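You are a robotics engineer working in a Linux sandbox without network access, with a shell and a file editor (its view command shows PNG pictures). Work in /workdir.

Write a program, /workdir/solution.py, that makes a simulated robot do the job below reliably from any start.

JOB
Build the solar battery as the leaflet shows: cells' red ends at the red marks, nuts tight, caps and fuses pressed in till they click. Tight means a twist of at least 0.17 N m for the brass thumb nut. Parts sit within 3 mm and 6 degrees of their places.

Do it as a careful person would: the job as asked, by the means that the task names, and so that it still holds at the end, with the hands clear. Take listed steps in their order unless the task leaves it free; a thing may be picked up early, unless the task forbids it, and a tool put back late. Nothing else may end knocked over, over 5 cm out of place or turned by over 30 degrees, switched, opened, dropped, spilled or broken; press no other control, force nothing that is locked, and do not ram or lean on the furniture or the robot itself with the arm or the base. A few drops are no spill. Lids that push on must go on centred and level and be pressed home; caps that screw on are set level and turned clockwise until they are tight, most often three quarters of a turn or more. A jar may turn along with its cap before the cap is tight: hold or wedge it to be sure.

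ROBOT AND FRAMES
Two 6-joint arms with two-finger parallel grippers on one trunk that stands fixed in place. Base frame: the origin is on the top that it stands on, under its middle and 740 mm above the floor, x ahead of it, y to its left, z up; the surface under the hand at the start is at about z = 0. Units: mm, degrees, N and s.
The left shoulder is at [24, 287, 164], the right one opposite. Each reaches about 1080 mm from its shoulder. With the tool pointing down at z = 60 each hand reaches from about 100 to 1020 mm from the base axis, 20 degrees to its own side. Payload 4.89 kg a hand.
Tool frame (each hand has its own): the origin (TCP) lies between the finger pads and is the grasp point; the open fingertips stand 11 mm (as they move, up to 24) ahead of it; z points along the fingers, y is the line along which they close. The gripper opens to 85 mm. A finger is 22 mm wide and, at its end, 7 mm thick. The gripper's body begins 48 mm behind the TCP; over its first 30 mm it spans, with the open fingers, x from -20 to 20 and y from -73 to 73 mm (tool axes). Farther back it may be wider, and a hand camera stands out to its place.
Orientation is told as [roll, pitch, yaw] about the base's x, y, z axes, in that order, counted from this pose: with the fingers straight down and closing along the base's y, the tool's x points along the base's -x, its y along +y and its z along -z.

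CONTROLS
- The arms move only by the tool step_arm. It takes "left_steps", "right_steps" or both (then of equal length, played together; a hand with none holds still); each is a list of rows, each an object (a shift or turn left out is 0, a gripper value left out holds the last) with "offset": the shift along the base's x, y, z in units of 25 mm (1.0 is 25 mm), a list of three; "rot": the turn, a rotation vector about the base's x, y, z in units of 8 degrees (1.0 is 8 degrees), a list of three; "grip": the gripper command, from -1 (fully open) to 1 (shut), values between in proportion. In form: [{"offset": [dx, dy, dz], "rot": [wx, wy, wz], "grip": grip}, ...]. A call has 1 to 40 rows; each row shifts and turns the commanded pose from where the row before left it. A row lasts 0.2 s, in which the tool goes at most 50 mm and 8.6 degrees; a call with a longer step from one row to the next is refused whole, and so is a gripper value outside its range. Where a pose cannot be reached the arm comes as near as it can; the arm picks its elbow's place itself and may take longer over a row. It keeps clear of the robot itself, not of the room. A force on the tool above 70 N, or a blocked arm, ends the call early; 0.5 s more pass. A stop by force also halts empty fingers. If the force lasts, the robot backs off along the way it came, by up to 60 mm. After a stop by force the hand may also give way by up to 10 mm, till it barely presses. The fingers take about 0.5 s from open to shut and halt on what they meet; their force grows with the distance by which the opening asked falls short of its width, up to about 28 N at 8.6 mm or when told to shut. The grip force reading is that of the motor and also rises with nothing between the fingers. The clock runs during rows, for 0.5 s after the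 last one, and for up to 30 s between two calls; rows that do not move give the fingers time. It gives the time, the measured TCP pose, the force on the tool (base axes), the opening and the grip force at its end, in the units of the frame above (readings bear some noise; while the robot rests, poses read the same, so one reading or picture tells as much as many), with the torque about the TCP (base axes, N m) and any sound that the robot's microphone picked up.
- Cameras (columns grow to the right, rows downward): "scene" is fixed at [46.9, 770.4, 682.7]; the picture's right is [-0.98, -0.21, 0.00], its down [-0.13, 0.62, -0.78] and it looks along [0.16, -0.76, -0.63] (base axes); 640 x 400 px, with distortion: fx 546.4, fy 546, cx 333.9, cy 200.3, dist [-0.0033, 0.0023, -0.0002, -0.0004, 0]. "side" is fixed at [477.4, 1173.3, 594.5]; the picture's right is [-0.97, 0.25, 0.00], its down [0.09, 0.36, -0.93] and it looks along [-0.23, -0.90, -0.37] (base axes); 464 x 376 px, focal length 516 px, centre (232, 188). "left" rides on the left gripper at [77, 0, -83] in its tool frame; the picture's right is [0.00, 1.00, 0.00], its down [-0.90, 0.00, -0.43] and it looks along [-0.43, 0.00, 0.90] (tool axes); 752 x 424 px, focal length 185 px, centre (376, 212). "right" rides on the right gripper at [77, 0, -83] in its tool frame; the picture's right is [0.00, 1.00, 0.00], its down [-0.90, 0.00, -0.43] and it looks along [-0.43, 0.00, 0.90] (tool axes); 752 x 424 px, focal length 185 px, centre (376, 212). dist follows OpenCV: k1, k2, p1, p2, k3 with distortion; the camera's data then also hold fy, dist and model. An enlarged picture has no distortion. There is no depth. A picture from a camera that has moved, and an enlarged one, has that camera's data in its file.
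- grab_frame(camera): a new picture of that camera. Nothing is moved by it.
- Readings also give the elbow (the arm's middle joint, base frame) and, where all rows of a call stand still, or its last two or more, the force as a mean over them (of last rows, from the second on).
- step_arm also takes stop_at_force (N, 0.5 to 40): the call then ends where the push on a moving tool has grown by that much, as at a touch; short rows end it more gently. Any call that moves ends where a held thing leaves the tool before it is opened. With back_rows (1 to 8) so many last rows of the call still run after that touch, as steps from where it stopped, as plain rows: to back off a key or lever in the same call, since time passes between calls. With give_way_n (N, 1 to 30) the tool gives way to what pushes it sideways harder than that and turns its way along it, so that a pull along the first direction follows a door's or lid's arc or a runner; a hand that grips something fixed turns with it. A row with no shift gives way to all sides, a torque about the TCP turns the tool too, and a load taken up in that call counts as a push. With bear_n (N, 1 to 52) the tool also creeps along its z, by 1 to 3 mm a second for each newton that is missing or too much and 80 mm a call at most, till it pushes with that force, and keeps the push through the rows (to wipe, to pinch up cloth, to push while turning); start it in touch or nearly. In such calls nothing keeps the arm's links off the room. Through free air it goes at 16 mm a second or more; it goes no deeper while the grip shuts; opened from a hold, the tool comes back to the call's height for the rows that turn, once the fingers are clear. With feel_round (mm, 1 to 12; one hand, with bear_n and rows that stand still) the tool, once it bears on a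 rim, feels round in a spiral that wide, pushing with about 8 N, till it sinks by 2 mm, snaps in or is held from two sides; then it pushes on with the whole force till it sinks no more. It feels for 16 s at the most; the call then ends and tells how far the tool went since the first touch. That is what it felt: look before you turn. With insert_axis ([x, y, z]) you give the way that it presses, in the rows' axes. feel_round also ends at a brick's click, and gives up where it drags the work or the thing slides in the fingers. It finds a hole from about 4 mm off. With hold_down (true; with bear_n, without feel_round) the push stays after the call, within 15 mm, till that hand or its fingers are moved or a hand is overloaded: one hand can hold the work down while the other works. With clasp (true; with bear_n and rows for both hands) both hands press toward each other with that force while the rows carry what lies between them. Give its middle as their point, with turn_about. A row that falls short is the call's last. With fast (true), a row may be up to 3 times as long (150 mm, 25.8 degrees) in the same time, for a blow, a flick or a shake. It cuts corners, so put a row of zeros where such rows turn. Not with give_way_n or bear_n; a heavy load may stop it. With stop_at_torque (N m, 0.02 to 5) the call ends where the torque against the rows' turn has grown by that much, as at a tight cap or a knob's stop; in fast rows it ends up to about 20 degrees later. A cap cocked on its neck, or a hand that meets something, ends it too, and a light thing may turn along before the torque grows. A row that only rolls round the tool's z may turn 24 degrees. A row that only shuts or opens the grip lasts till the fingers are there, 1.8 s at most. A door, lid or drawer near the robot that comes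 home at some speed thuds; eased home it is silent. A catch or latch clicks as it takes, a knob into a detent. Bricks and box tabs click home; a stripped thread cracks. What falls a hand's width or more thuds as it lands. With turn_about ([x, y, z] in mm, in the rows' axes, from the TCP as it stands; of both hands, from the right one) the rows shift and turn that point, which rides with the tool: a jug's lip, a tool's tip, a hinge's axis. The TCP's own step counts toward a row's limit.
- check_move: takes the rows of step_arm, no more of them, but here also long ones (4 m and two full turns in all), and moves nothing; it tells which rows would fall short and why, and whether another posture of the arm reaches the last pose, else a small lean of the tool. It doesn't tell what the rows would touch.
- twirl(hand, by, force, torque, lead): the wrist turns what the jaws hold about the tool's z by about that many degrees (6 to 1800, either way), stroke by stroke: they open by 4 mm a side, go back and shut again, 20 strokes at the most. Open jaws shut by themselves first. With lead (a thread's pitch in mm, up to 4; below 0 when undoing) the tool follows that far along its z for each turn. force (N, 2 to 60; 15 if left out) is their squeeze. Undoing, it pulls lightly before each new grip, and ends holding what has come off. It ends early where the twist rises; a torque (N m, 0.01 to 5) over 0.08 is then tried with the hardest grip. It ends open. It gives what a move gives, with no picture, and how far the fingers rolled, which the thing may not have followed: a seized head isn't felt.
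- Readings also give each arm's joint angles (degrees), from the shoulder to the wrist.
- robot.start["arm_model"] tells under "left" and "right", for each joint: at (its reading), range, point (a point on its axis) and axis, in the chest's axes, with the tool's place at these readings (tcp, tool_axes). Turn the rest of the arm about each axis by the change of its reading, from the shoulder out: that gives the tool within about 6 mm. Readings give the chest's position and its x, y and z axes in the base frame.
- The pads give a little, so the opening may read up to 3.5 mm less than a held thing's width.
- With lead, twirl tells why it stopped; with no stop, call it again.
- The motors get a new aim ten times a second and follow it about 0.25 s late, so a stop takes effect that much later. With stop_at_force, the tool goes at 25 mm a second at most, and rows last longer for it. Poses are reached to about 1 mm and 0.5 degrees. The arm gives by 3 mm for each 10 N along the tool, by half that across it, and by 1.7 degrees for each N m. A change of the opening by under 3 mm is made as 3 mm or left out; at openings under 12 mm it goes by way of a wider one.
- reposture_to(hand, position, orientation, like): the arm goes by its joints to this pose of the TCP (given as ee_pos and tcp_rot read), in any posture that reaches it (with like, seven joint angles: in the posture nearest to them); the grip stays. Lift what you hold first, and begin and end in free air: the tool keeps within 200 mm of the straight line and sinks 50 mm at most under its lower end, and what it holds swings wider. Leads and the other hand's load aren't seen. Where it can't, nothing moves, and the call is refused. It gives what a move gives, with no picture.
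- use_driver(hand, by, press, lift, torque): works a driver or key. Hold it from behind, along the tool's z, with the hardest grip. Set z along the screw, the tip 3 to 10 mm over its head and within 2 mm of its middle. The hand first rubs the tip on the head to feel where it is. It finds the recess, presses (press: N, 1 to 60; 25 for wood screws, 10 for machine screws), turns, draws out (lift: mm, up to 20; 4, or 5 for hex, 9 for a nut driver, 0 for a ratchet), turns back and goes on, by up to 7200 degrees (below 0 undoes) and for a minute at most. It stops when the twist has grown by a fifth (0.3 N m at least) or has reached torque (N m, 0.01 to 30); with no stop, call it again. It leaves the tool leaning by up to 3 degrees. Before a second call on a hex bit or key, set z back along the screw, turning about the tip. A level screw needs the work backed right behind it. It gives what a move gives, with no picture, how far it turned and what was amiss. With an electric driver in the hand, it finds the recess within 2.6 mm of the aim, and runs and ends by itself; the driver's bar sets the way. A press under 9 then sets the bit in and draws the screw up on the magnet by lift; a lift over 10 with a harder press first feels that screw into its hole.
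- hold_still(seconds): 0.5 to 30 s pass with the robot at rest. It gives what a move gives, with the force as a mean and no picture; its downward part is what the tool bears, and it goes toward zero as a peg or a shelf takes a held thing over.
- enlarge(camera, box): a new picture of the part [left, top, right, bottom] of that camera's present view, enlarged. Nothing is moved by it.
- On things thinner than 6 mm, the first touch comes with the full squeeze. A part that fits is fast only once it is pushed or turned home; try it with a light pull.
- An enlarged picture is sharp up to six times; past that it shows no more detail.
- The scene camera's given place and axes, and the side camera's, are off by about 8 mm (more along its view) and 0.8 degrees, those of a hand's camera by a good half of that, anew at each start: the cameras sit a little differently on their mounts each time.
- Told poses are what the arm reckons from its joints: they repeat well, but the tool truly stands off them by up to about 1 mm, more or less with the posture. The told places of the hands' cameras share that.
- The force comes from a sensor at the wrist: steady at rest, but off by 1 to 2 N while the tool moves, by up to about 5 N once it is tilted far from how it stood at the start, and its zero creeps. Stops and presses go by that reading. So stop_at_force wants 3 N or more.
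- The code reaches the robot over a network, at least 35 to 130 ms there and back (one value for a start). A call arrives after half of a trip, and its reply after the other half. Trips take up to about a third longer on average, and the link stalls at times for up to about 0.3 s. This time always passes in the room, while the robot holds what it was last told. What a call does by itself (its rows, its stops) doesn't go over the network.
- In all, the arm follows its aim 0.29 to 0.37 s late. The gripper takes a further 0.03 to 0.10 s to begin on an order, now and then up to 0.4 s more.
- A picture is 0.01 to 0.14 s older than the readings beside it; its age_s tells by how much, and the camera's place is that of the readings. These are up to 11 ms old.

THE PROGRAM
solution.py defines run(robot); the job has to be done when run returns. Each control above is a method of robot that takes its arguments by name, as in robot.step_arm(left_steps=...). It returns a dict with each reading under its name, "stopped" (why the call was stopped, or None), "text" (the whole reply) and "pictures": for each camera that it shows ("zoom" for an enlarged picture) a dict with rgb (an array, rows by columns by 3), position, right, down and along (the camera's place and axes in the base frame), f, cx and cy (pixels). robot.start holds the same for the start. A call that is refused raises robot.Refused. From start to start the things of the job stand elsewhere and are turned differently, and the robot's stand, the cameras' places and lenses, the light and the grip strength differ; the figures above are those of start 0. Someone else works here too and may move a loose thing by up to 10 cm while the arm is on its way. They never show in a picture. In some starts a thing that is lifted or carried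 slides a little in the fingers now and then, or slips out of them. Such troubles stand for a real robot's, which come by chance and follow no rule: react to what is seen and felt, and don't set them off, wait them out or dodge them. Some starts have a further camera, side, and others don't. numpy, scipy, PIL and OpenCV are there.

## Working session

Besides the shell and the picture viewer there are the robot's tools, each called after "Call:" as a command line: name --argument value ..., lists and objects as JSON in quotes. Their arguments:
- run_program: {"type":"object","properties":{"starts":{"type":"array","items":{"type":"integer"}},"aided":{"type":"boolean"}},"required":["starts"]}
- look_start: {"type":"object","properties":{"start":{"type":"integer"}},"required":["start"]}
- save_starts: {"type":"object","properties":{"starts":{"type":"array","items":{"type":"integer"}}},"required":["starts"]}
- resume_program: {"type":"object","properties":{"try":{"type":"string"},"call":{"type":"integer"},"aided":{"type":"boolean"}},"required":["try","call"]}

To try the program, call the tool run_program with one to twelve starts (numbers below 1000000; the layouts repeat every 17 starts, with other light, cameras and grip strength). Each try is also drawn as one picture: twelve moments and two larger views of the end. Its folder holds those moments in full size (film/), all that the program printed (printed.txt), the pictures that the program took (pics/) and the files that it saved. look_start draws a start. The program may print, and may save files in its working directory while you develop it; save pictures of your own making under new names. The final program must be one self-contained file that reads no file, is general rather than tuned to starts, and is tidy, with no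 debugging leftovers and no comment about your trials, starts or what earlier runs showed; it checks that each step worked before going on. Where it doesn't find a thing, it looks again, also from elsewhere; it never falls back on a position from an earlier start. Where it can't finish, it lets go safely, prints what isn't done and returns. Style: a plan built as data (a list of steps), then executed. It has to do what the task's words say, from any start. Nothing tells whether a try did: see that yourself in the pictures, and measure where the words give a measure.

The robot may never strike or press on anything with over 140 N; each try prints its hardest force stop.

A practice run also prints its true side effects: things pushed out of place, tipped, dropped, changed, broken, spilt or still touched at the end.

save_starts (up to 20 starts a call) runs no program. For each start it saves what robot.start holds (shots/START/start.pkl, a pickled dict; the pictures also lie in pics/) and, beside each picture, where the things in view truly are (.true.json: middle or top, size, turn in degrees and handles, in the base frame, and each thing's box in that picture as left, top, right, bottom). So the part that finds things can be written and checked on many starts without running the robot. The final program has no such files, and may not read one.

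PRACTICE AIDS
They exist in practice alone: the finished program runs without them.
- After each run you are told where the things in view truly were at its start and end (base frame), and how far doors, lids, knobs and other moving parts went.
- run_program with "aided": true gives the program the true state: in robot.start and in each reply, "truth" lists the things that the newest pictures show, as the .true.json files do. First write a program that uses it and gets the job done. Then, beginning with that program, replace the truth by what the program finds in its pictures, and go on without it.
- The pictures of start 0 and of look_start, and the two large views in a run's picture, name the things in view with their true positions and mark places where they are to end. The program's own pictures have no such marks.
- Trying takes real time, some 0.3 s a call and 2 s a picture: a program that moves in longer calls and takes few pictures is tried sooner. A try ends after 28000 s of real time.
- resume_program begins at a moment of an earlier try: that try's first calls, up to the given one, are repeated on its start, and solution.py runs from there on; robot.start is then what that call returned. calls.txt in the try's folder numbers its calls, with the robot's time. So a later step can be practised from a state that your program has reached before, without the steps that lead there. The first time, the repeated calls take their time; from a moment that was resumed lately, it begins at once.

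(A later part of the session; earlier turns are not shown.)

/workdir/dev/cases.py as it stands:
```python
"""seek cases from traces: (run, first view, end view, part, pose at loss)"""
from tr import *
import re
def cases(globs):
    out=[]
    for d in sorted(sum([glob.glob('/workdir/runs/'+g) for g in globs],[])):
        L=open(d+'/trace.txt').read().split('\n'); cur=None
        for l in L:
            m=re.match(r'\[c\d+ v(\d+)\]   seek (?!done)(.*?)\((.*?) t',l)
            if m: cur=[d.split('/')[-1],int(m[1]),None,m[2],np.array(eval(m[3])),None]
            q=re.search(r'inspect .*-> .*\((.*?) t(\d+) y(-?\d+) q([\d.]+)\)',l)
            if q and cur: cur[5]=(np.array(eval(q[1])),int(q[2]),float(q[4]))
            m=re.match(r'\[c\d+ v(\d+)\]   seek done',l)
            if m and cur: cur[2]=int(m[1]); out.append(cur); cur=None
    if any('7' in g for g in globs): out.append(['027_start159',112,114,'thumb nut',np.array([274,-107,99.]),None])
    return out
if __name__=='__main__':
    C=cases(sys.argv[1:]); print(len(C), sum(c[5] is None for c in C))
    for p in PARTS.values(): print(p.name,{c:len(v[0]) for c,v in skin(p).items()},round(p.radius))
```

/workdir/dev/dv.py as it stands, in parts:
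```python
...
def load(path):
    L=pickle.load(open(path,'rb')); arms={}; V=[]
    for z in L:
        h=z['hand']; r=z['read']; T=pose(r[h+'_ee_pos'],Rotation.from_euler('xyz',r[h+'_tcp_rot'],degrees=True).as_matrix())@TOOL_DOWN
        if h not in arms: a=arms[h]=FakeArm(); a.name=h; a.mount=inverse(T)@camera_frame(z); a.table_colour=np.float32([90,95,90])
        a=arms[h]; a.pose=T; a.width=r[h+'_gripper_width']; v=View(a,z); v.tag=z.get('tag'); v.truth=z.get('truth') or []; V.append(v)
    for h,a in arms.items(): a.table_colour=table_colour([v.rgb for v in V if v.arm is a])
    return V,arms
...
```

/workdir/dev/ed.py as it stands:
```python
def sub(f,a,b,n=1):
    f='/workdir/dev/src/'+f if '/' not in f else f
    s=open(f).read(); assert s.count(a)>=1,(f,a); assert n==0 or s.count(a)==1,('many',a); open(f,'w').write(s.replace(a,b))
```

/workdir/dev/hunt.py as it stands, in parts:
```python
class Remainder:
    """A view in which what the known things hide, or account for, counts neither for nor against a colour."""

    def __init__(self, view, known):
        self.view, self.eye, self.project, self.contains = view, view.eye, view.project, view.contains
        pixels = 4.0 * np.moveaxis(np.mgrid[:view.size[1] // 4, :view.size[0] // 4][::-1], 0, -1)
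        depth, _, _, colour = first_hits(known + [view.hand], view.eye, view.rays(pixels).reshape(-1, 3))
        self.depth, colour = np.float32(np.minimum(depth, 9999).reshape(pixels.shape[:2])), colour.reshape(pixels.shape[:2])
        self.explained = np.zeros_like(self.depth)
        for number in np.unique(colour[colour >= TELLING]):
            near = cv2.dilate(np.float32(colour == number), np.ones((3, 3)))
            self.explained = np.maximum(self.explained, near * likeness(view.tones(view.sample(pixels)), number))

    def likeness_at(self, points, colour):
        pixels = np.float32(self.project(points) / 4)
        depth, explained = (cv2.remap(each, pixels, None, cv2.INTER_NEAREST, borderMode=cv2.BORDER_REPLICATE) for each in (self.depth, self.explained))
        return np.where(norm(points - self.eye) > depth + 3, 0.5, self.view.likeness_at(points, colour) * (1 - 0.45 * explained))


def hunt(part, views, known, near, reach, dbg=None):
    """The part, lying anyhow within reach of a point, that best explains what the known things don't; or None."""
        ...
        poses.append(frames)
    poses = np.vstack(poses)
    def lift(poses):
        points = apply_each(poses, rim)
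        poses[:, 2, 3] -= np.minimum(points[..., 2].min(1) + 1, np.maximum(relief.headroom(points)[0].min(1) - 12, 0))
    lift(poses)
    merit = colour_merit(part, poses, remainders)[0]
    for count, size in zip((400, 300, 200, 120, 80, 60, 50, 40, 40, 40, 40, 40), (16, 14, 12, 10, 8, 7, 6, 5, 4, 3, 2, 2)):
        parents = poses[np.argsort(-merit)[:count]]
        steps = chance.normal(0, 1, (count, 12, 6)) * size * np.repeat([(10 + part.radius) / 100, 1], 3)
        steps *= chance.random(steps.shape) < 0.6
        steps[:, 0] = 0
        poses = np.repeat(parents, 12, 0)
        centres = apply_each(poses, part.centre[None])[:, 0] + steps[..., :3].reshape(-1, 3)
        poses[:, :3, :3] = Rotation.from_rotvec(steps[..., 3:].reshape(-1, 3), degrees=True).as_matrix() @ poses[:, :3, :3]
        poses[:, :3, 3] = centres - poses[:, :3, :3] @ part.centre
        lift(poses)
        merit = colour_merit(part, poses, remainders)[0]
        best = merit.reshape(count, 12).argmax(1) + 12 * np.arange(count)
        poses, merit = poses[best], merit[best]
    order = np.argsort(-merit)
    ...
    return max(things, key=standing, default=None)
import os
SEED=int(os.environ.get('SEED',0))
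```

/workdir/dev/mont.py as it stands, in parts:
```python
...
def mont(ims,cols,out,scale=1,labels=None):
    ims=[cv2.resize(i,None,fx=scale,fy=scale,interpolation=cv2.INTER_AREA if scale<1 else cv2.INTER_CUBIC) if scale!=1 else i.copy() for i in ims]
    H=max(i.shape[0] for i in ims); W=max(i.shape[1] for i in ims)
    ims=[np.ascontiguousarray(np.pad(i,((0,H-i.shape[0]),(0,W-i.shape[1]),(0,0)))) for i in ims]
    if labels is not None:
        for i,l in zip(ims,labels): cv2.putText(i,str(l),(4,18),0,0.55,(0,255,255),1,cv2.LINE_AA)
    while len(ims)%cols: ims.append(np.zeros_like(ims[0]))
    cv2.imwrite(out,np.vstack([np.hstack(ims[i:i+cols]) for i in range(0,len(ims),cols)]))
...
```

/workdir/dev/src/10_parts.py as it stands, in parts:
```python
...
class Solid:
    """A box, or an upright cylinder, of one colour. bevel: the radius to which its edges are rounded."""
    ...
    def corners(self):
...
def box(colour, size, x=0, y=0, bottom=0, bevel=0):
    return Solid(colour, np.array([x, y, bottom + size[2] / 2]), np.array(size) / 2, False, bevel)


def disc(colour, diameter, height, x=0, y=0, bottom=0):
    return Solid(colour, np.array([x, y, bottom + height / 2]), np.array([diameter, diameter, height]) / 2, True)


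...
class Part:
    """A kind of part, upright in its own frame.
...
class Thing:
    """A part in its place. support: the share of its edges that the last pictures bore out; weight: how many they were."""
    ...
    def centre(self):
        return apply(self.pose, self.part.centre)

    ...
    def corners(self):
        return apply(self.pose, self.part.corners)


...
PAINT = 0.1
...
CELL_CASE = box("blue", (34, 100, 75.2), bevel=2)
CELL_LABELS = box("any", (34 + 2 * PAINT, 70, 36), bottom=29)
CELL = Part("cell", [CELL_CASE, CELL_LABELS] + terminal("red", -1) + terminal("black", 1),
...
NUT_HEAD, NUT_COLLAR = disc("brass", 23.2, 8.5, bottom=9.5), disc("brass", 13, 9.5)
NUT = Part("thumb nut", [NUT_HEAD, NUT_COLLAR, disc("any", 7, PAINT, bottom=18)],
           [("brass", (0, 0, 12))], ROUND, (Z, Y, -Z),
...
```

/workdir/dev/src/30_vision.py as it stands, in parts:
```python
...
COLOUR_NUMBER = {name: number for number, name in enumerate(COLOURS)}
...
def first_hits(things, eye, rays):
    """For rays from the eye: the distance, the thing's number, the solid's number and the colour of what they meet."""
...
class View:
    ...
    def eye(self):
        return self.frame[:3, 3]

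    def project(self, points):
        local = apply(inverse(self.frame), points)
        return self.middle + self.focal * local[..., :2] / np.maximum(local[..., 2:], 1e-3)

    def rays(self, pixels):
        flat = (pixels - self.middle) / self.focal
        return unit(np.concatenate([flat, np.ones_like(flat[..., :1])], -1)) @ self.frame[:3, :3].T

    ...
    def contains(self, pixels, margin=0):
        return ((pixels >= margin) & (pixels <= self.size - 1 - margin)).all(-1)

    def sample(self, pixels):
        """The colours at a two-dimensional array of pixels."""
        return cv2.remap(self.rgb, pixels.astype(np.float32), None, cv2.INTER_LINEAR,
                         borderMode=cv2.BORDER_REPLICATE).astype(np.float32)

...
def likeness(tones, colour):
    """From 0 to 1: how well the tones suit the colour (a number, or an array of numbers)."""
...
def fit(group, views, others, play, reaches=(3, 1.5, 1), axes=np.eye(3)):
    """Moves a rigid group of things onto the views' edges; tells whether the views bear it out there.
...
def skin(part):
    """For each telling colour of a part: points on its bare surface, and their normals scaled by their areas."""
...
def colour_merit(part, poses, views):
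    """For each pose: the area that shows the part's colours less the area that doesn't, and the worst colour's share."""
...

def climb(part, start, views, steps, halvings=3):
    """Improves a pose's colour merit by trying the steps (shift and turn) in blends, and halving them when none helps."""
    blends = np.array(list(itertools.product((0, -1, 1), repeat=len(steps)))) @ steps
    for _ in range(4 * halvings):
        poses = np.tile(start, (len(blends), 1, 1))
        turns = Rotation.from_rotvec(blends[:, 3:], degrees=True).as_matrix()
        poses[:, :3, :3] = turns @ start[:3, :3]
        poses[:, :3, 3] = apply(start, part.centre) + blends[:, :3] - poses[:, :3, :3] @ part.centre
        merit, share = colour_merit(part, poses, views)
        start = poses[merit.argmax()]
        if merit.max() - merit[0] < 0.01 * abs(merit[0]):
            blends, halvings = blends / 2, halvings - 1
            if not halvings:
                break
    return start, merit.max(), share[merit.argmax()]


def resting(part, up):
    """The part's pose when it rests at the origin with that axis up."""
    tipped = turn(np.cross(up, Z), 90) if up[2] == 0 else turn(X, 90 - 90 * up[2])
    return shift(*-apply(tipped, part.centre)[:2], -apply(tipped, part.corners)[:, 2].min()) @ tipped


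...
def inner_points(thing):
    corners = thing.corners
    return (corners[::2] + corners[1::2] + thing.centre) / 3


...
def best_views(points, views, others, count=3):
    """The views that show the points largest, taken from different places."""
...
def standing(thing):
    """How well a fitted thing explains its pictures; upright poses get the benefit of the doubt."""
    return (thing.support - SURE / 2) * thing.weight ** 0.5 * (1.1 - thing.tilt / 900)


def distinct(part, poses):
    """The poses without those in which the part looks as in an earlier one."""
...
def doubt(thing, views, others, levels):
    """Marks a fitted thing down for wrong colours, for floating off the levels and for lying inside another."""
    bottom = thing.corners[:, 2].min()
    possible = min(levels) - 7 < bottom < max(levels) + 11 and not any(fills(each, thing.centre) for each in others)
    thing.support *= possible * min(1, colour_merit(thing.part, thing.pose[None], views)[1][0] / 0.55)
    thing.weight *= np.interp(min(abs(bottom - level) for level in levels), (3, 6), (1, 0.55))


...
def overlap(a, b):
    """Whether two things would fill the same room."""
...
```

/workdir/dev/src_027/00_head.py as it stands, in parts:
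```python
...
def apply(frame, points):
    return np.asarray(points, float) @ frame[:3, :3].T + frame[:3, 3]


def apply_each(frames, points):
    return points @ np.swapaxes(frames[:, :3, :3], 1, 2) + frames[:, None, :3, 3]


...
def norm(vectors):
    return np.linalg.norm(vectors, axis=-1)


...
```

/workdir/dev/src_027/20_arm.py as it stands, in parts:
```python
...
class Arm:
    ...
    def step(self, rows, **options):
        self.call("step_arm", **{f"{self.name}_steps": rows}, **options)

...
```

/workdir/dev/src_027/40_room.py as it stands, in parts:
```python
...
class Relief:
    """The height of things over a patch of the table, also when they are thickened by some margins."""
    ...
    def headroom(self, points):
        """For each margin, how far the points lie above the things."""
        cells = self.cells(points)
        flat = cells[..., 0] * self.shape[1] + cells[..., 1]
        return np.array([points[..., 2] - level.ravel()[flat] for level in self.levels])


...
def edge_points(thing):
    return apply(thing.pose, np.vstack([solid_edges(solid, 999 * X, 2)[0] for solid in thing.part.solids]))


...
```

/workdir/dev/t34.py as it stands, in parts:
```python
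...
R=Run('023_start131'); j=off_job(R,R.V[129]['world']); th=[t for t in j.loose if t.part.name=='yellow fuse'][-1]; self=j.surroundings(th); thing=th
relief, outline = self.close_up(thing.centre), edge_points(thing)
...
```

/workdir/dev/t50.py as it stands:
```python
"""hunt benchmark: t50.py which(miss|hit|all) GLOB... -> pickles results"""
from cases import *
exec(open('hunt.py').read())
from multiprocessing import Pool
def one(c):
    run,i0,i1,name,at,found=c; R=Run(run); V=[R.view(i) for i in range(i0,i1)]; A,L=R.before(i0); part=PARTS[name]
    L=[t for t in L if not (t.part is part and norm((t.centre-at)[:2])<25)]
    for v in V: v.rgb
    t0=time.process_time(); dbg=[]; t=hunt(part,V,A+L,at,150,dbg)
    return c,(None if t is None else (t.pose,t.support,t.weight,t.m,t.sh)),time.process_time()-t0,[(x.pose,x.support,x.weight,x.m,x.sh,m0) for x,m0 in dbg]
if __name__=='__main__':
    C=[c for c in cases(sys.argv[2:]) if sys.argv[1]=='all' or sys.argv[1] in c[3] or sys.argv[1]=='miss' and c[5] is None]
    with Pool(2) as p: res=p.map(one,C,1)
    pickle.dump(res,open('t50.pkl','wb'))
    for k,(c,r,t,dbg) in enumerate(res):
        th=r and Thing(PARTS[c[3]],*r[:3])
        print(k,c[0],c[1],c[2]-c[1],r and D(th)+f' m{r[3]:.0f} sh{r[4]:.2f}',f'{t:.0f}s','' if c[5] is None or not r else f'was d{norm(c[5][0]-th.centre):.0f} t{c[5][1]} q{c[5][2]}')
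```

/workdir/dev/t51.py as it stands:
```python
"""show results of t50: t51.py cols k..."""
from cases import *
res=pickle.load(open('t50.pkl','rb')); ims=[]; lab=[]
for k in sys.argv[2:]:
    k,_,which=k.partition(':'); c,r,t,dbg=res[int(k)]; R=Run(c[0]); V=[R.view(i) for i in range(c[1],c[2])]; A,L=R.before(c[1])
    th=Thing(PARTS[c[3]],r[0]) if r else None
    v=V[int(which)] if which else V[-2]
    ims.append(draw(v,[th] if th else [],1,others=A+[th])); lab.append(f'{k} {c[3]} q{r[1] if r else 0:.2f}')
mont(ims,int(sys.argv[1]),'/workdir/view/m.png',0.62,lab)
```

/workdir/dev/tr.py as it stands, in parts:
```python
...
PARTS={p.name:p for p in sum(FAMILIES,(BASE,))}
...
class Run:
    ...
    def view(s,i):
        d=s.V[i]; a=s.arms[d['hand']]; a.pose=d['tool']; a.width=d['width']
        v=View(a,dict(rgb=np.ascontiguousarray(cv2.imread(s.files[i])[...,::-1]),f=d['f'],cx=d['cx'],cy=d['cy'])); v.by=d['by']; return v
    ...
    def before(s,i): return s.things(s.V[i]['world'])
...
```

View /workdir/view/m.png

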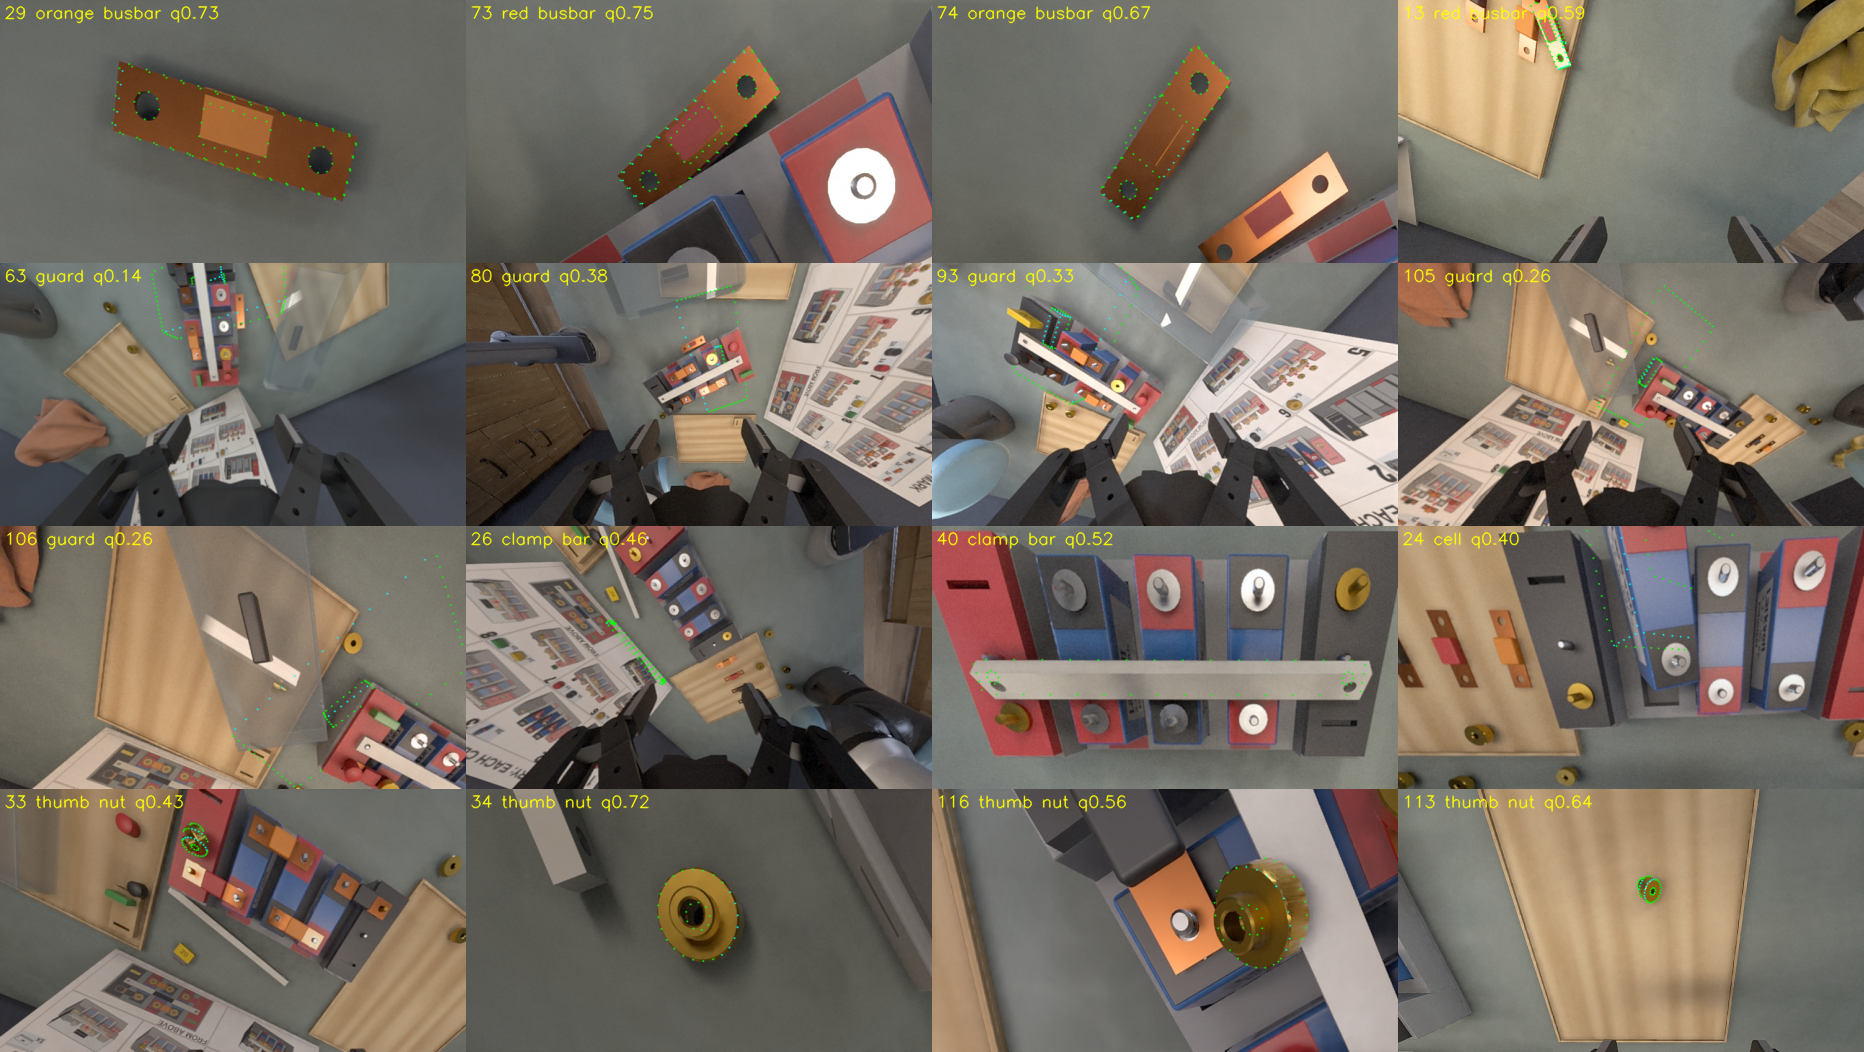

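```bash
cd /workdir/dev; cat > src/45_fallen.py <<'E'
# ---------------------------------------------------------------- finding a part that lies askew

class Remainder:
    """A view in which what the known things hide, or account for, counts neither for nor against a colour."""

    def __init__(self, view, known):
        self.view, self.eye, self.project, self.contains = view, view.eye, view.project, view.contains
        pixels = 4.0 * np.moveaxis(np.mgrid[:view.size[1] // 4, :view.size[0] // 4][::-1], 0, -1)
        hits = first_hits(known + [view.hand], view.eye, view.rays(pixels).reshape(-1, 3))
        depth, _, _, colour = (each.reshape(pixels.shape[:2]) for each in hits)
        tones, explained = view.tones(view.sample(pixels)), np.zeros_like(depth)
        for number in np.unique(colour[colour >= COLOUR_NUMBER["grey"]]):
            expected = cv2.dilate(np.uint8(colour == number), np.ones((3, 3)))
            explained = np.maximum(explained, expected * likeness(tones, number))
        self.layers = np.float32(np.dstack([depth, explained]))

    def likeness_at(self, points, colour):
        layers = cv2.remap(self.layers, np.float32(self.project(points) / 4), None, cv2.INTER_NEAREST,
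                           borderMode=cv2.BORDER_REPLICATE)
        shown = self.view.likeness_at(points, colour) * (1 - 0.45 * layers[..., 1])
        return np.where(self.contains(self.project(points)) & (norm(points - self.eye) < layers[..., 0] + 3), shown, 0.5)


class Hunt:
    """A search for a part that may lie at any angle, also on other things, within reach of a point."""
    ROUNDS = ((150, 16), (110, 14), (80, 12), (50, 10), (30, 8), (25, 7), (20, 6), (16, 5), (16, 4), (16, 3), (16, 2), (16, 2))
    BROOD = 12

    def __init__(self, part, views, known, point, reach):
        self.part, self.views, self.known = part, views, known
        self.chance, self.remainders = np.random.default_rng(0), [Remainder(view, known) for view in views]
        self.relief = Relief(known, point - reach - 150, point + reach + 150, 2, (0, 4))
        self.rim = edge_points(Thing(part, np.eye(4)))[::5]
        places = point * [1, 1, 0] + self.chance.uniform((-reach, -reach, 0), (reach, reach, 130), (300, 300, 3))
        self.places = {}
        for colour in skin(part):
            worth = sum(each.likeness_at(places, colour) for each in self.remainders)
            self.places[colour] = places.reshape(-1, 3)[np.argsort(-worth.ravel())[:300]]

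    def scatter(self, up, count=1200):
        """Poses, more or less with that axis up, that put each of the part's colours where the views show it."""
        batches = []
        for colour, (points, _) in skin(self.part).items():
            angles = self.chance.normal(0, 1, (count, 3)) * self.chance.choice((3, 25), (count, 1))
            angles[:, 2] = self.chance.uniform(0, 360, count)
            poses = np.tile(resting(self.part, up), (count, 1, 1))
            poses[:, :3, :3] = Rotation.from_euler("xyz", angles, degrees=True).as_matrix() @ poses[:, :3, :3]
            spots = (poses[:, :3, :3] @ self.chance.choice(points, count)[..., None])[..., 0]
            poses[:, :3, 3] = self.chance.choice(self.places[colour], count) - spots
            batches.append(poses)
        return np.vstack(batches)

    def rate(self, poses):
        """Moves poses that sink into the table or float over everything, and gives their merits."""
        points = apply_each(poses, self.rim)
        floating = np.maximum(self.relief.headroom(points)[1].min(1) - 12, 0)
        poses[:, 2, 3] -= np.minimum(points[..., 2].min(1) + 1, floating)
        return colour_merit(self.part, poses, self.remainders)[0]

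    def refine(self, poses):
        """The best few poses that these lead to, in rounds of ever smaller steps by ever fewer of them."""
        merit = self.rate(poses)
        for count, size in self.ROUNDS:
            steps = self.chance.normal(0, size, (count * self.BROOD, 6)) * np.repeat([0.1 + self.part.radius / 100, 1], 3)
            steps *= self.chance.random(steps.shape) < 0.6
            steps[::self.BROOD] = 0
            poses = nudged(self.part, np.repeat(poses[np.argsort(-merit)[:count]], self.BROOD, 0), steps)
            merit = self.rate(poses)
            best = merit.reshape(count, -1).argmax(1) + self.BROOD * np.arange(count)
            poses, merit = poses[best], merit[best]
        return distinct(self.part, poses[np.argsort(-merit)[:np.sum(merit > 0)]])[:5]

    def finds(self):
        """The things that the search comes up with, fitted to the views' edges."""
        things = [Thing(self.part, each) for up in self.part.rests for each in self.refine(self.scatter(up))]
        for thing in things:
            views = best_views(inner_points(thing), self.views, self.known)
            fit([thing], views, self.known, (6, 6, 6, 12, 12, 12), (3 + self.part.radius / 12, 5, 4, 2.5, 2, 1.5, 1))
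            gap = np.clip(self.relief.headroom(edge_points(thing))[0].min(), 0, 10)
            doubt(thing, self.remainders, self.known, [max(thing.corners[:, 2].min() - gap, 0)])
        return [thing for thing in things if thing.weight > 20]

E
python3 - <<'E'
from ed import sub
sub('30_vision.py','''def climb(part, start, views, steps, halvings=3):''','''def nudged(part, poses, steps):
    """Each pose shifted and turned about the part's middle by its step."""
    middles = apply_each(poses, part.centre[None])[:, 0] + steps[:, :3]
    poses = poses.copy()
    poses[:, :3, :3] = Rotation.from_rotvec(steps[:, 3:], degrees=True).as_matrix() @ poses[:, :3, :3]
    poses[:, :3, 3] = middles - poses[:, :3, :3] @ part.centre
    return poses


def climb(part, start, views, steps, halvings=3):''')
sub('30_vision.py','''        poses = np.tile(start, (len(blends), 1, 1))
        turns = Rotation.from_rotvec(blends[:, 3:], degrees=True).as_matrix()
        poses[:, :3, :3] = turns @ start[:3, :3]
        poses[:, :3, 3] = apply(start, part.centre) + blends[:, :3] - poses[:, :3, :3] @ part.centre
''','''        poses = nudged(part, np.tile(start, (len(blends), 1, 1)), blends)
''')
sub('10_parts.py','''[NUT_HEAD, NUT_COLLAR, disc("any", 7, PAINT, bottom=18)],''','''[NUT_HEAD, NUT_COLLAR] + [disc("any", 7, PAINT, bottom=z) for z in (18, -PAINT)],''')
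s=open('t50.py').read()
s=s.replace("exec(open('hunt.py').read())\n","")
s=s.replace("t0=time.process_time(); dbg=[]; t=hunt(part,V,A+L,at,150,dbg)","""w=R.V[i0]['world']; F=[Thing(Part(n,[Solid(*x) for x in so]),p) for n,so,p in w['fixtures']]
    t0=time.process_time(); T=Hunt(part,V,A+L+F,at,150).finds(); T=[x for x in T if not any(overlap(x,o) for o in A[1:]+L if o.part is part)]; t=max(T,key=standing,default=None); dbg=[(x,0) for x in T]
    for x in T: x.m=x.sh=standing(x)""")
open('t50.py','w').write(s)
E
cat > f50.sh <<'E'
awk '{ if ($0 ~ /was d[0-2] / && $0 ~ /q0\.[6-9][0-9] w/) next; print}' /tmp/t50.txt | sed 's/ m[0-9-]* sh/ s/' | cut -c1-130
E
time python3 t50.py all '02[4-7]_*' > /tmp/t50.txt; sh f50.sh
```

```text
0 024_start102 27 2 green fuse(423.8,-148.8,14.5 t117 y88 q0.68 w92) s4.23 3s was d9 t90 q0.74
3 025_start10 33 4 cell(474.7,9.9,24.4 t92 y-80 q0.74 w335) s9.40 12s 
4 025_start10 52 6 cell(451.6,-16.1,52.6 t77 y1 q0.00 w174) s-3.01 16s 
6 025_start11 80 6 cell(432.0,-100.9,81.2 t1 y-84 q0.72 w440) s11.33 18s 
7 025_start13 27 6 cell(325.9,27.0,62.3 t27 y-4 q0.65 w455) s9.79 17s 
12 025_start13 103 4 red busbar(278.4,-100.1,86.3 t74 y-35 q0.16 w84) s-0.57 11s 
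13 025_start13 152 4 red busbar(319.5,356.5,10.9 t174 y42 q0.60 w184) s4.60 11s 
17 025_start13 254 4 red cap(319.9,-343.1,15.2 t87 y23 q0.90 w80) s6.04 4s 
19 025_start13 298 6 black cap(397.1,-79.8,86.3 t32 y70 q0.58 w33) s2.17 6s 
21 025_start13 470 2 yellow fuse(378.1,-187.1,21.2 t138 y17 q0.68 w24) s2.14 3s was d8 t0 q0.63
22 025_start13 480 6 yellow fuse(276.3,-121.9,90.2 t91 y168 q0.73 w97) s4.96 8s 
26 025_start16 70 4 clamp bar(530.7,-107.9,134.0 t20 y-85 q0.38 w168) s2.20 4s 
29 025_start16 162 6 orange busbar(137.2,-157.3,5.7 t173 y-106 q0.73 w316) s8.09 16s was d7 t0 q0.73
31 025_start16 188 4 orange busbar(319.3,-27.7,90.1 t4 y101 q0.82 w190) s9.00 12s was d4 t164 q0.64
33 025_start16 215 6 thumb nut(339.8,-157.8,98.3 t121 y64 q0.46 w114) s2.38 6s 
35 025_start16 257 6 black cap(407.1,-120.6,17.9 t125 y17 q0.49 w104) s2.58 6s 
38 025_start2 49 6 cell(157.9,-283.1,66.7 t118 y-117 q0.39 w25) s0.80 15s 
40 025_start2 86 4 clamp bar(339.3,-84.9,92.1 t4 y-0 q0.50 w132) s3.43 4s was d2 t0 q0.5
43 025_start2 195 4 red cap(232.6,-105.8,103.1 t101 y102 q0.59 w47) s2.49 4s was d3 t1 q0.69
46 025_start2 244 2 yellow fuse(178.2,20.5,5.3 t93 y25 q0.75 w143) s6.29 3s was d16 t164 q0.64
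48 025_start3 27 6 cell(461.6,92.0,57.7 t80 y-15 q0.69 w143) s5.61 15s 
49 025_start3 48 4 cell(321.6,-19.0,53.2 t92 y-108 q0.81 w348) s10.81 12s 
50 025_start3 70 4 cell(298.4,-52.8,53.3 t92 y-121 q0.79 w364) s10.76 12s 
58 025_start3 194 4 orange busbar(358.0,56.1,5.7 t178 y-16 q0.78 w196) s7.00 11s was d7 t0 q0.75
59 025_start3 274 8 green fuse(482.7,-141.3,10.3 t74 y-53 q0.41 w127) s2.18 8s was d8 t180 q0.73
60 025_start3 291 6 green fuse(411.6,-99.4,44.0 t87 y60 q0.53 w45) s2.06 7s 
61 025_start3 321 2 yellow fuse(485.5,-162.7,2.8 t75 y122 q0.56 w125) s3.83 3s was d2 t90 q0.75
62 025_start3 326 4 yellow fuse(444.9,-7.8,20.0 t108 y-47 q0.12 w36) s-0.62 4s 
63 025_start3 379 6 guard(321.0,-14.0,49.4 t14 y67 q0.12 w127) s-1.32 5s 
64 025_start4 27 4 cell(428.3,-1.3,53.3 t93 y100 q0.79 w345) s10.53 12s 
65 025_start4 46 4 cell(460.0,-103.6,79.4 t39 y87 q0.78 w290) s10.07 11s was d58 t83 q0.59
69 025_start6 71 4 cell(11.4,-9.8,58.3 t120 y72 q0.38 w217) s2.14 11s 
70 025_start6 95 4 cell(2.3,5.1,70.0 t66 y-121 q0.36 w275) s2.35 11s 
73 025_start6 142 8 red busbar(276.8,0.9,5.0 t179 y-143 q0.73 w282) s7.63 21s was d8 t7 q0.61
79 025_start6 360 6 None 6s 
80 025_start6 407 4 guard(189.5,-80.1,64.0 t24 y-116 q0.00 w53) s-1.76 4s 
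81 025_start7 32 6 cell(393.9,219.1,53.5 t92 y62 q0.77 w350) s10.23 17s 
85 025_start8 63 2 red busbar(310.7,216.7,7.1 t106 y-128 q0.27 w79) s0.38 6s was d5 t0 q0.59
86 025_start8 68 4 red busbar(403.3,48.1,8.4 t90 y18 q0.61 w221) s5.70 11s 
87 025_start8 99 4 red busbar(241.2,29.4,15.3 t121 y-5 q0.17 w187) s-0.68 11s 
92 025_start8 214 4 yellow fuse(352.2,-181.4,11.6 t40 y-5 q0.51 w127) s3.37 5s 
93 025_start8 275 4 guard(366.6,-77.8,45.3 t5 y-113 q0.31 w66) s0.72 4s 
105 026_start135 94 4 guard(291.8,-317.4,43.4 t1 y-141 q0.80 w144) s7.52 3s 
110 027_start148 39 6 cell(387.3,-112.5,67.0 t19 y-90 q0.73 w507) s12.28 16s 
113 027_start155 107 4 thumb nut(308.8,268.5,14.6 t55 y-67 q0.65 w91) s4.22 4s 
116 027_start159 112 2 thumb nut(274.1,-106.5,98.8 t145 y-132 q0.67 w93) s4.01 3s 
real	8m46.737s
user	16m49.855s
sys	0m23.460s
```

```bash
cd /workdir/dev; ls src; python3 t51.py 4 58 85 61 92 12 86 35 19 21 59 60 65 && echo ok
```

```text
00_head.py
10_parts.py
20_arm.py
30_vision.py
40_room.py
45_fallen.py
50_bench.py
60_job.py
ok
```

View /workdir/view/m.png

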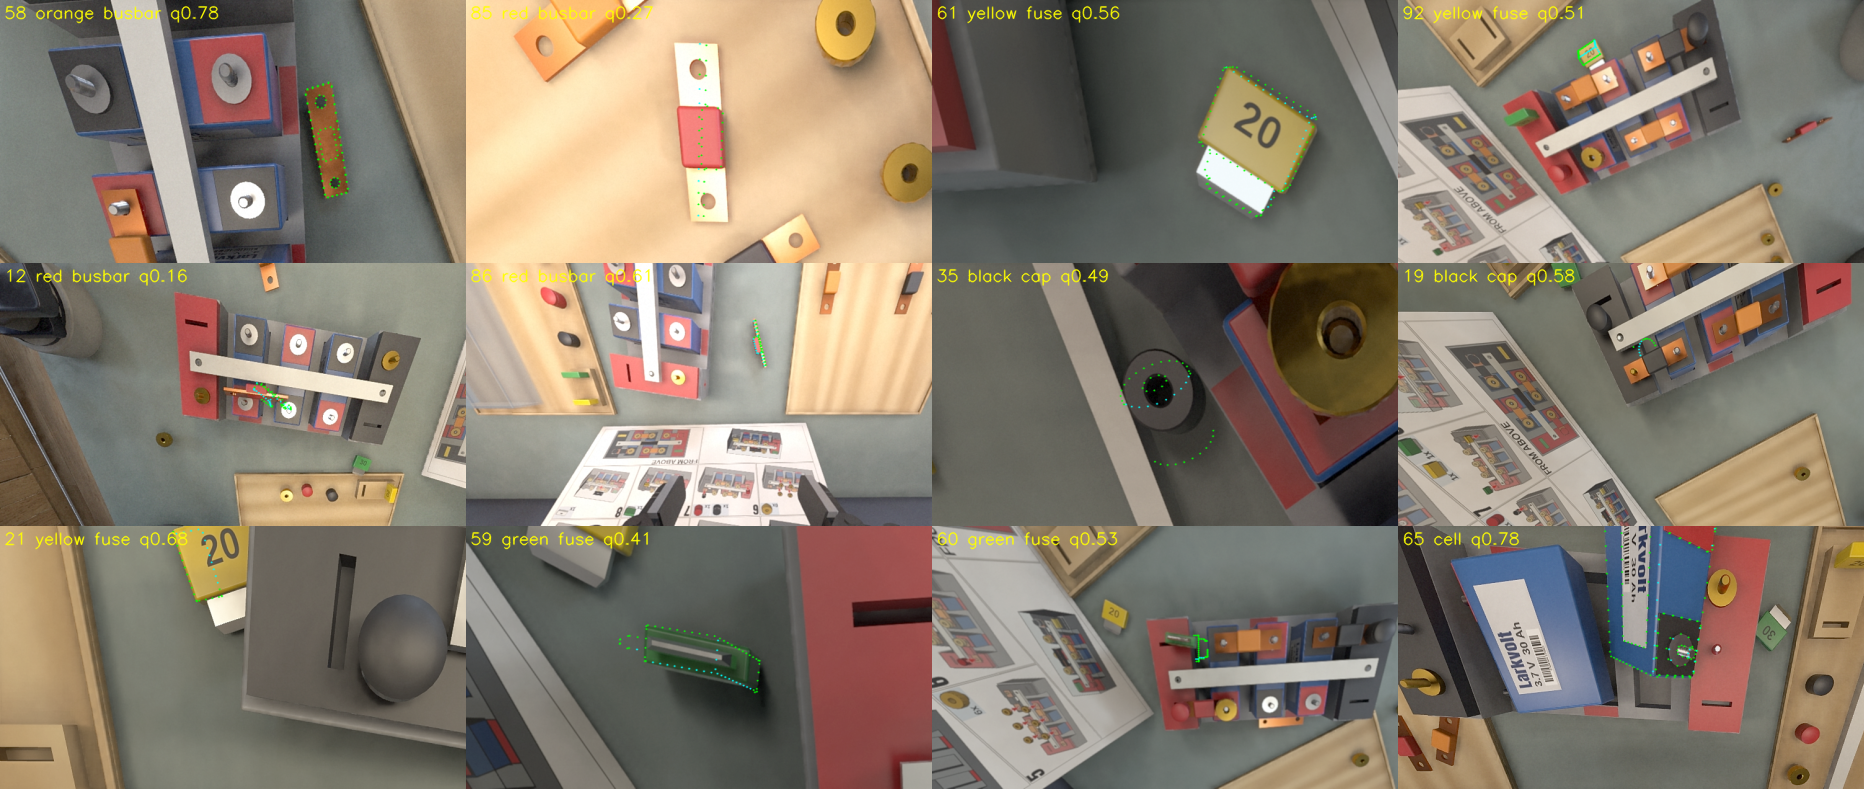

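```bash
cd /workdir/dev; cat > t53.py <<'E'
"""colour maps of cases: t53.py k:view ..."""
from cases import *
res=pickle.load(open('t50.pkl','rb')); ims=[]; lab=[]
for k in sys.argv[1:]:
    k,_,which=k.partition(':'); c=res[int(k)][0]; R=Run(c[0]); v=R.view(c[1]+int(which)); A,L=R.before(c[1]); part=PARTS[c[3]]
    rem=Remainder(v,A+L); px=np.moveaxis(np.mgrid[:v.size[1],:v.size[0]][::-1],0,-1).astype(float); P=v.eye+20*v.rays(px)
    m=[rem.likeness_at(P,col) for col in skin(part)]; m=(m*3)[:3]
    ims+=[gam(v.rgb),np.uint8(255*np.dstack(m))]; lab+=[k+' '+c[3],'']
mont(ims,4,'/workdir/view/m.png',0.6,lab)
E
python3 t53.py 60:0 60:2 12:0 19:0 33:0 33:2 62:2 79:4 87:2 85:0 && echo ok
```

```text
ok
```

View /workdir/view/m.png

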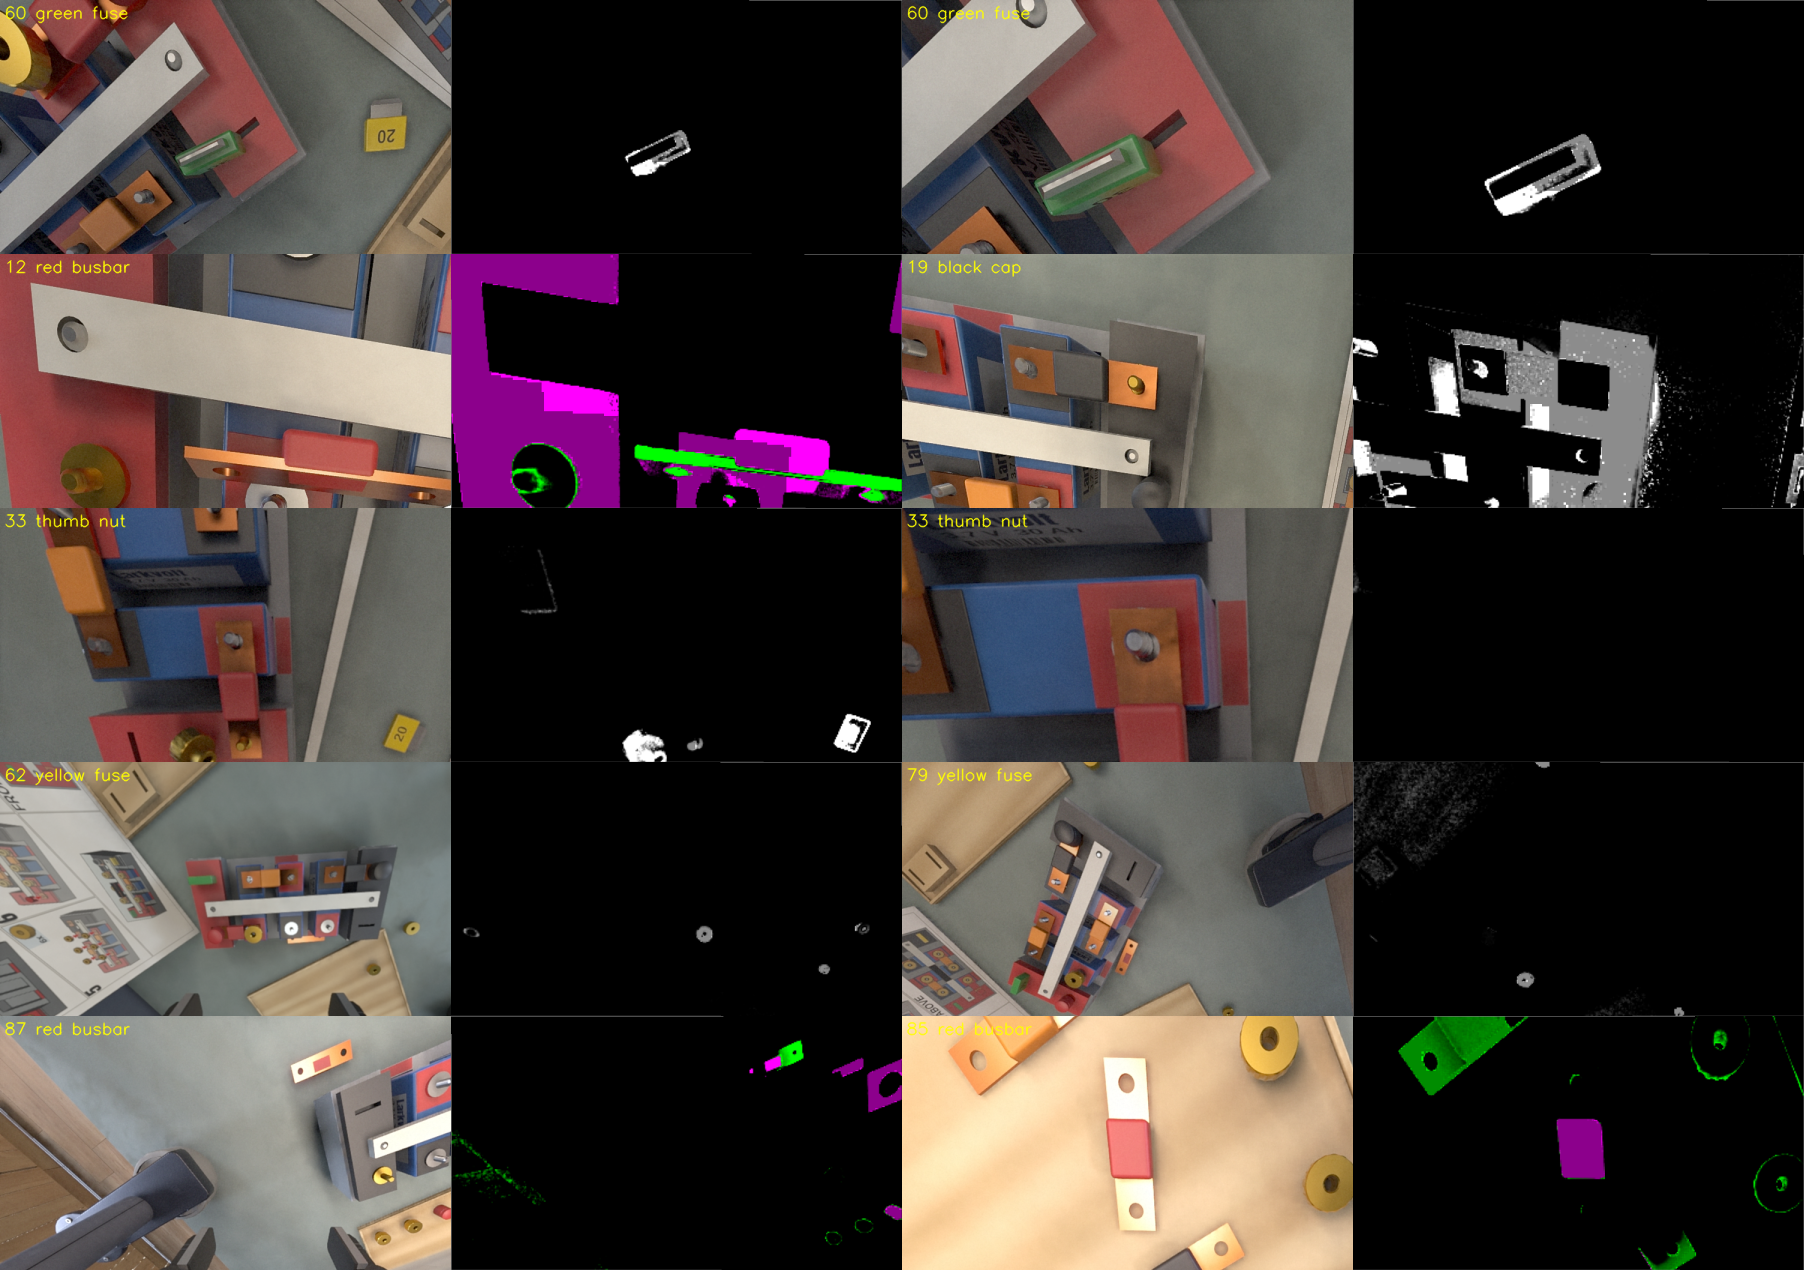

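```bash
cd /workdir/dev; python3 - <<'E'
from ed import sub
sub('45_fallen.py','''        hits = first_hits(known + [view.hand], view.eye, view.rays(pixels).reshape(-1, 3))
        depth, _, _, colour = (each.reshape(pixels.shape[:2]) for each in hits)
        tones, explained = view.tones(view.sample(pixels)), np.zeros_like(depth)
        for number in np.unique(colour[colour >= COLOUR_NUMBER["grey"]]):
            expected = cv2.dilate(np.uint8(colour == number), np.ones((3, 3)))
            explained = np.maximum(explained, expected * likeness(tones, number))
''','''        rays, tones = view.rays(pixels), view.tones(view.sample(pixels))
        hits = first_hits(known + [view.hand], view.eye, rays.reshape(-1, 3))
        depth, _, _, colour = (each.reshape(pixels.shape[:2]) for each in hits)
        height, explained = np.rint(np.minimum(depth, 9999) * rays[..., 2]), np.zeros_like(depth)
        for number in np.unique(colour[colour >= COLOUR_NUMBER["grey"]]):
            expected = np.float32(cv2.dilate(np.uint8(colour == number), np.ones((3, 3))))
            top = cv2.erode(np.uint8((colour == number) & (height == np.median(height[colour == number]))), np.ones((3, 3))) > 0
            if top.any():
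                expected[top] = np.interp(abs(tones[top, 2] - np.median(tones[top, 2])), (0.05, 0.15), (1, 0))
            explained = np.maximum(explained, expected * likeness(tones, number))
''')
sub('45_fallen.py','''    def finds(self):
        """The things that the search comes up with, fitted to the views' edges."""
        things = [Thing(self.part, each) for up in self.part.rests for each in self.refine(self.scatter(up))]
        for thing in things:
            views = best_views(inner_points(thing), self.views, self.known)
            fit([thing], views, self.known, (6, 6, 6, 12, 12, 12), (3 + self.part.radius / 12, 5, 4, 2.5, 2, 1.5, 1))
            gap = np.clip(self.relief.headroom(edge_points(thing))[0].min(), 0, 10)
            doubt(thing, self.remainders, self.known, [max(thing.corners[:, 2].min() - gap, 0)])
        return [thing for thing in things if thing.weight > 20]
''','''    def fitted(self, frame):
        thing = Thing(self.part, frame)
        views = best_views(inner_points(thing), self.views, self.known)
        fit([thing], views, self.known, (6, 6, 6, 12, 12, 12), (3 + self.part.radius / 12, 4, 2.5, 2, 1.5, 1))
        gap = np.clip(self.relief.headroom(edge_points(thing))[0].min(), 0, 10)
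        doubt(thing, self.remainders, self.known, [max(thing.corners[:, 2].min() - gap, 0)])
        return thing

    def finds(self):
        """The things that the search comes up with, fitted to the views' edges; the best are shaken and fitted again."""
        things = [self.fitted(each) for up in self.part.rests for each in self.refine(self.scatter(up))]
        for count, size in ((4, 16), (3, 12), (2, 8)) if things else ():
            best = distinct(self.part, [thing.pose for thing in sorted(things, key=standing, reverse=True)])[:count]
            things += [self.fitted(each) for each in self.shaken(np.array(best * 4), size)]
        return [thing for thing in things if thing.weight > 20]
''')
sub('45_fallen.py','''    def refine(self, poses):''','''    def shaken(self, poses, size):
        """The poses, each turned by about that many degrees and shifted to match."""
        steps = self.chance.normal(0, size, (len(poses), 6)) * np.repeat([0.1 + self.part.radius / 100, 1], 3)
        return nudged(self.part, poses, steps * (self.chance.random(steps.shape) < 0.6))

    def refine(self, poses):''')
sub('45_fallen.py','''            steps = self.chance.normal(0, size, (count * self.BROOD, 6)) * np.repeat([0.1 + self.part.radius / 100, 1], 3)
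            steps *= self.chance.random(steps.shape) < 0.6
            steps[::self.BROOD] = 0
            poses = nudged(self.part, np.repeat(poses[np.argsort(-merit)[:count]], self.BROOD, 0), steps)
            merit = self.rate(poses)
            best = merit.reshape(count, -1).argmax(1) + self.BROOD * np.arange(count)
''','''            parents = poses[np.argsort(-merit)[:count]]
            poses = np.vstack([parents, self.shaken(np.tile(parents, (self.BROOD, 1, 1)), size)])
            merit = self.rate(poses)
            best = count * merit.reshape(-1, count).argmax(0) + np.arange(count)
''')
sub('10_parts.py','CELL_LABELS = box("any"','CELL_LABELS = box("grey"')
s=open('t50.py').read()
s=s.replace("    with Pool(2)","    import os\n    if os.environ.get('K'): K=[int(k) for k in os.environ['K'].split()]; C=[C[k] for k in K]\n    with Pool(2)")
s=s.replace("print(k,c[0]","print(K[k] if os.environ.get('K') else k,c[0]")
open('t50.py','w').write(s)
E
cp t50.pkl t50_all.pkl; time K="0 12 19 21 22 24 33 35 40 43 59 60 61 92 113 116 110 31" python3 t50.py all '02[4-7]_*' | sed 's/ m[0-9-]* sh/ s/' | cut -c1-130
```

```text
0 024_start102 27 2 green fuse(422.8,-148.6,13.7 t106 y88 q0.77 w90) s5.06 4s was d8 t90 q0.74
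12 025_start13 103 4 red busbar(207.2,-86.7,87.0 t18 y-106 q0.16 w84) s-0.66 13s 
19 025_start13 298 6 black cap(426.1,-93.4,87.9 t124 y-139 q0.51 w46) s1.87 9s 
21 025_start13 470 2 yellow fuse(391.2,-180.3,14.7 t78 y90 q0.72 w65) s4.05 4s was d10 t0 q0.63
22 025_start13 480 6 yellow fuse(276.2,-121.9,90.0 t92 y168 q0.73 w97) s4.95 9s 
24 025_start16 50 4 cell(351.1,-5.4,79.8 t21 y101 q0.82 w269) s10.50 13s was d0 t21 q0.81
33 025_start16 215 6 thumb nut(340.0,-157.8,98.3 t122 y-103 q0.47 w111) s2.52 9s 
35 025_start16 257 6 black cap(402.1,-127.8,32.4 t44 y121 q0.50 w80) s2.54 8s 
40 025_start2 86 4 clamp bar(339.6,-84.9,92.0 t3 y180 q0.51 w133) s3.66 5s was d2 t0 q0.5
43 025_start2 195 4 red cap(233.5,-105.4,101.0 t99 y-89 q0.62 w45) s2.63 6s was d2 t1 q0.69
59 025_start3 274 8 green fuse(483.5,-141.3,8.4 t74 y-60 q0.56 w81) s3.04 10s was d10 t180 q0.73
60 025_start3 291 6 green fuse(406.9,-107.3,62.8 t90 y-3 q0.34 w34) s0.69 8s 
61 025_start3 321 2 yellow fuse(485.5,-162.7,2.8 t75 y122 q0.56 w124) s3.81 5s was d2 t90 q0.75
92 025_start8 214 4 yellow fuse(353.2,-171.8,15.8 t121 y-5 q0.51 w167) s3.56 7s 
113 027_start155 107 4 thumb nut(308.7,268.5,14.6 t56 y-175 q0.66 w92) s4.39 5s 
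116 027_start159 112 2 thumb nut(273.7,-102.6,94.4 t35 y59 q0.58 w77) s3.34 4s 
110 027_start148 39 6 cell(387.2,-112.5,66.9 t19 y-90 q0.73 w514) s12.39 19s 
31 025_start16 188 4 orange busbar(319.3,-27.7,90.1 t4 y101 q0.83 w191) s9.20 13s was d4 t164 q0.64
real	1m18.400s
user	2m28.237s
sys	0m4.583s
```

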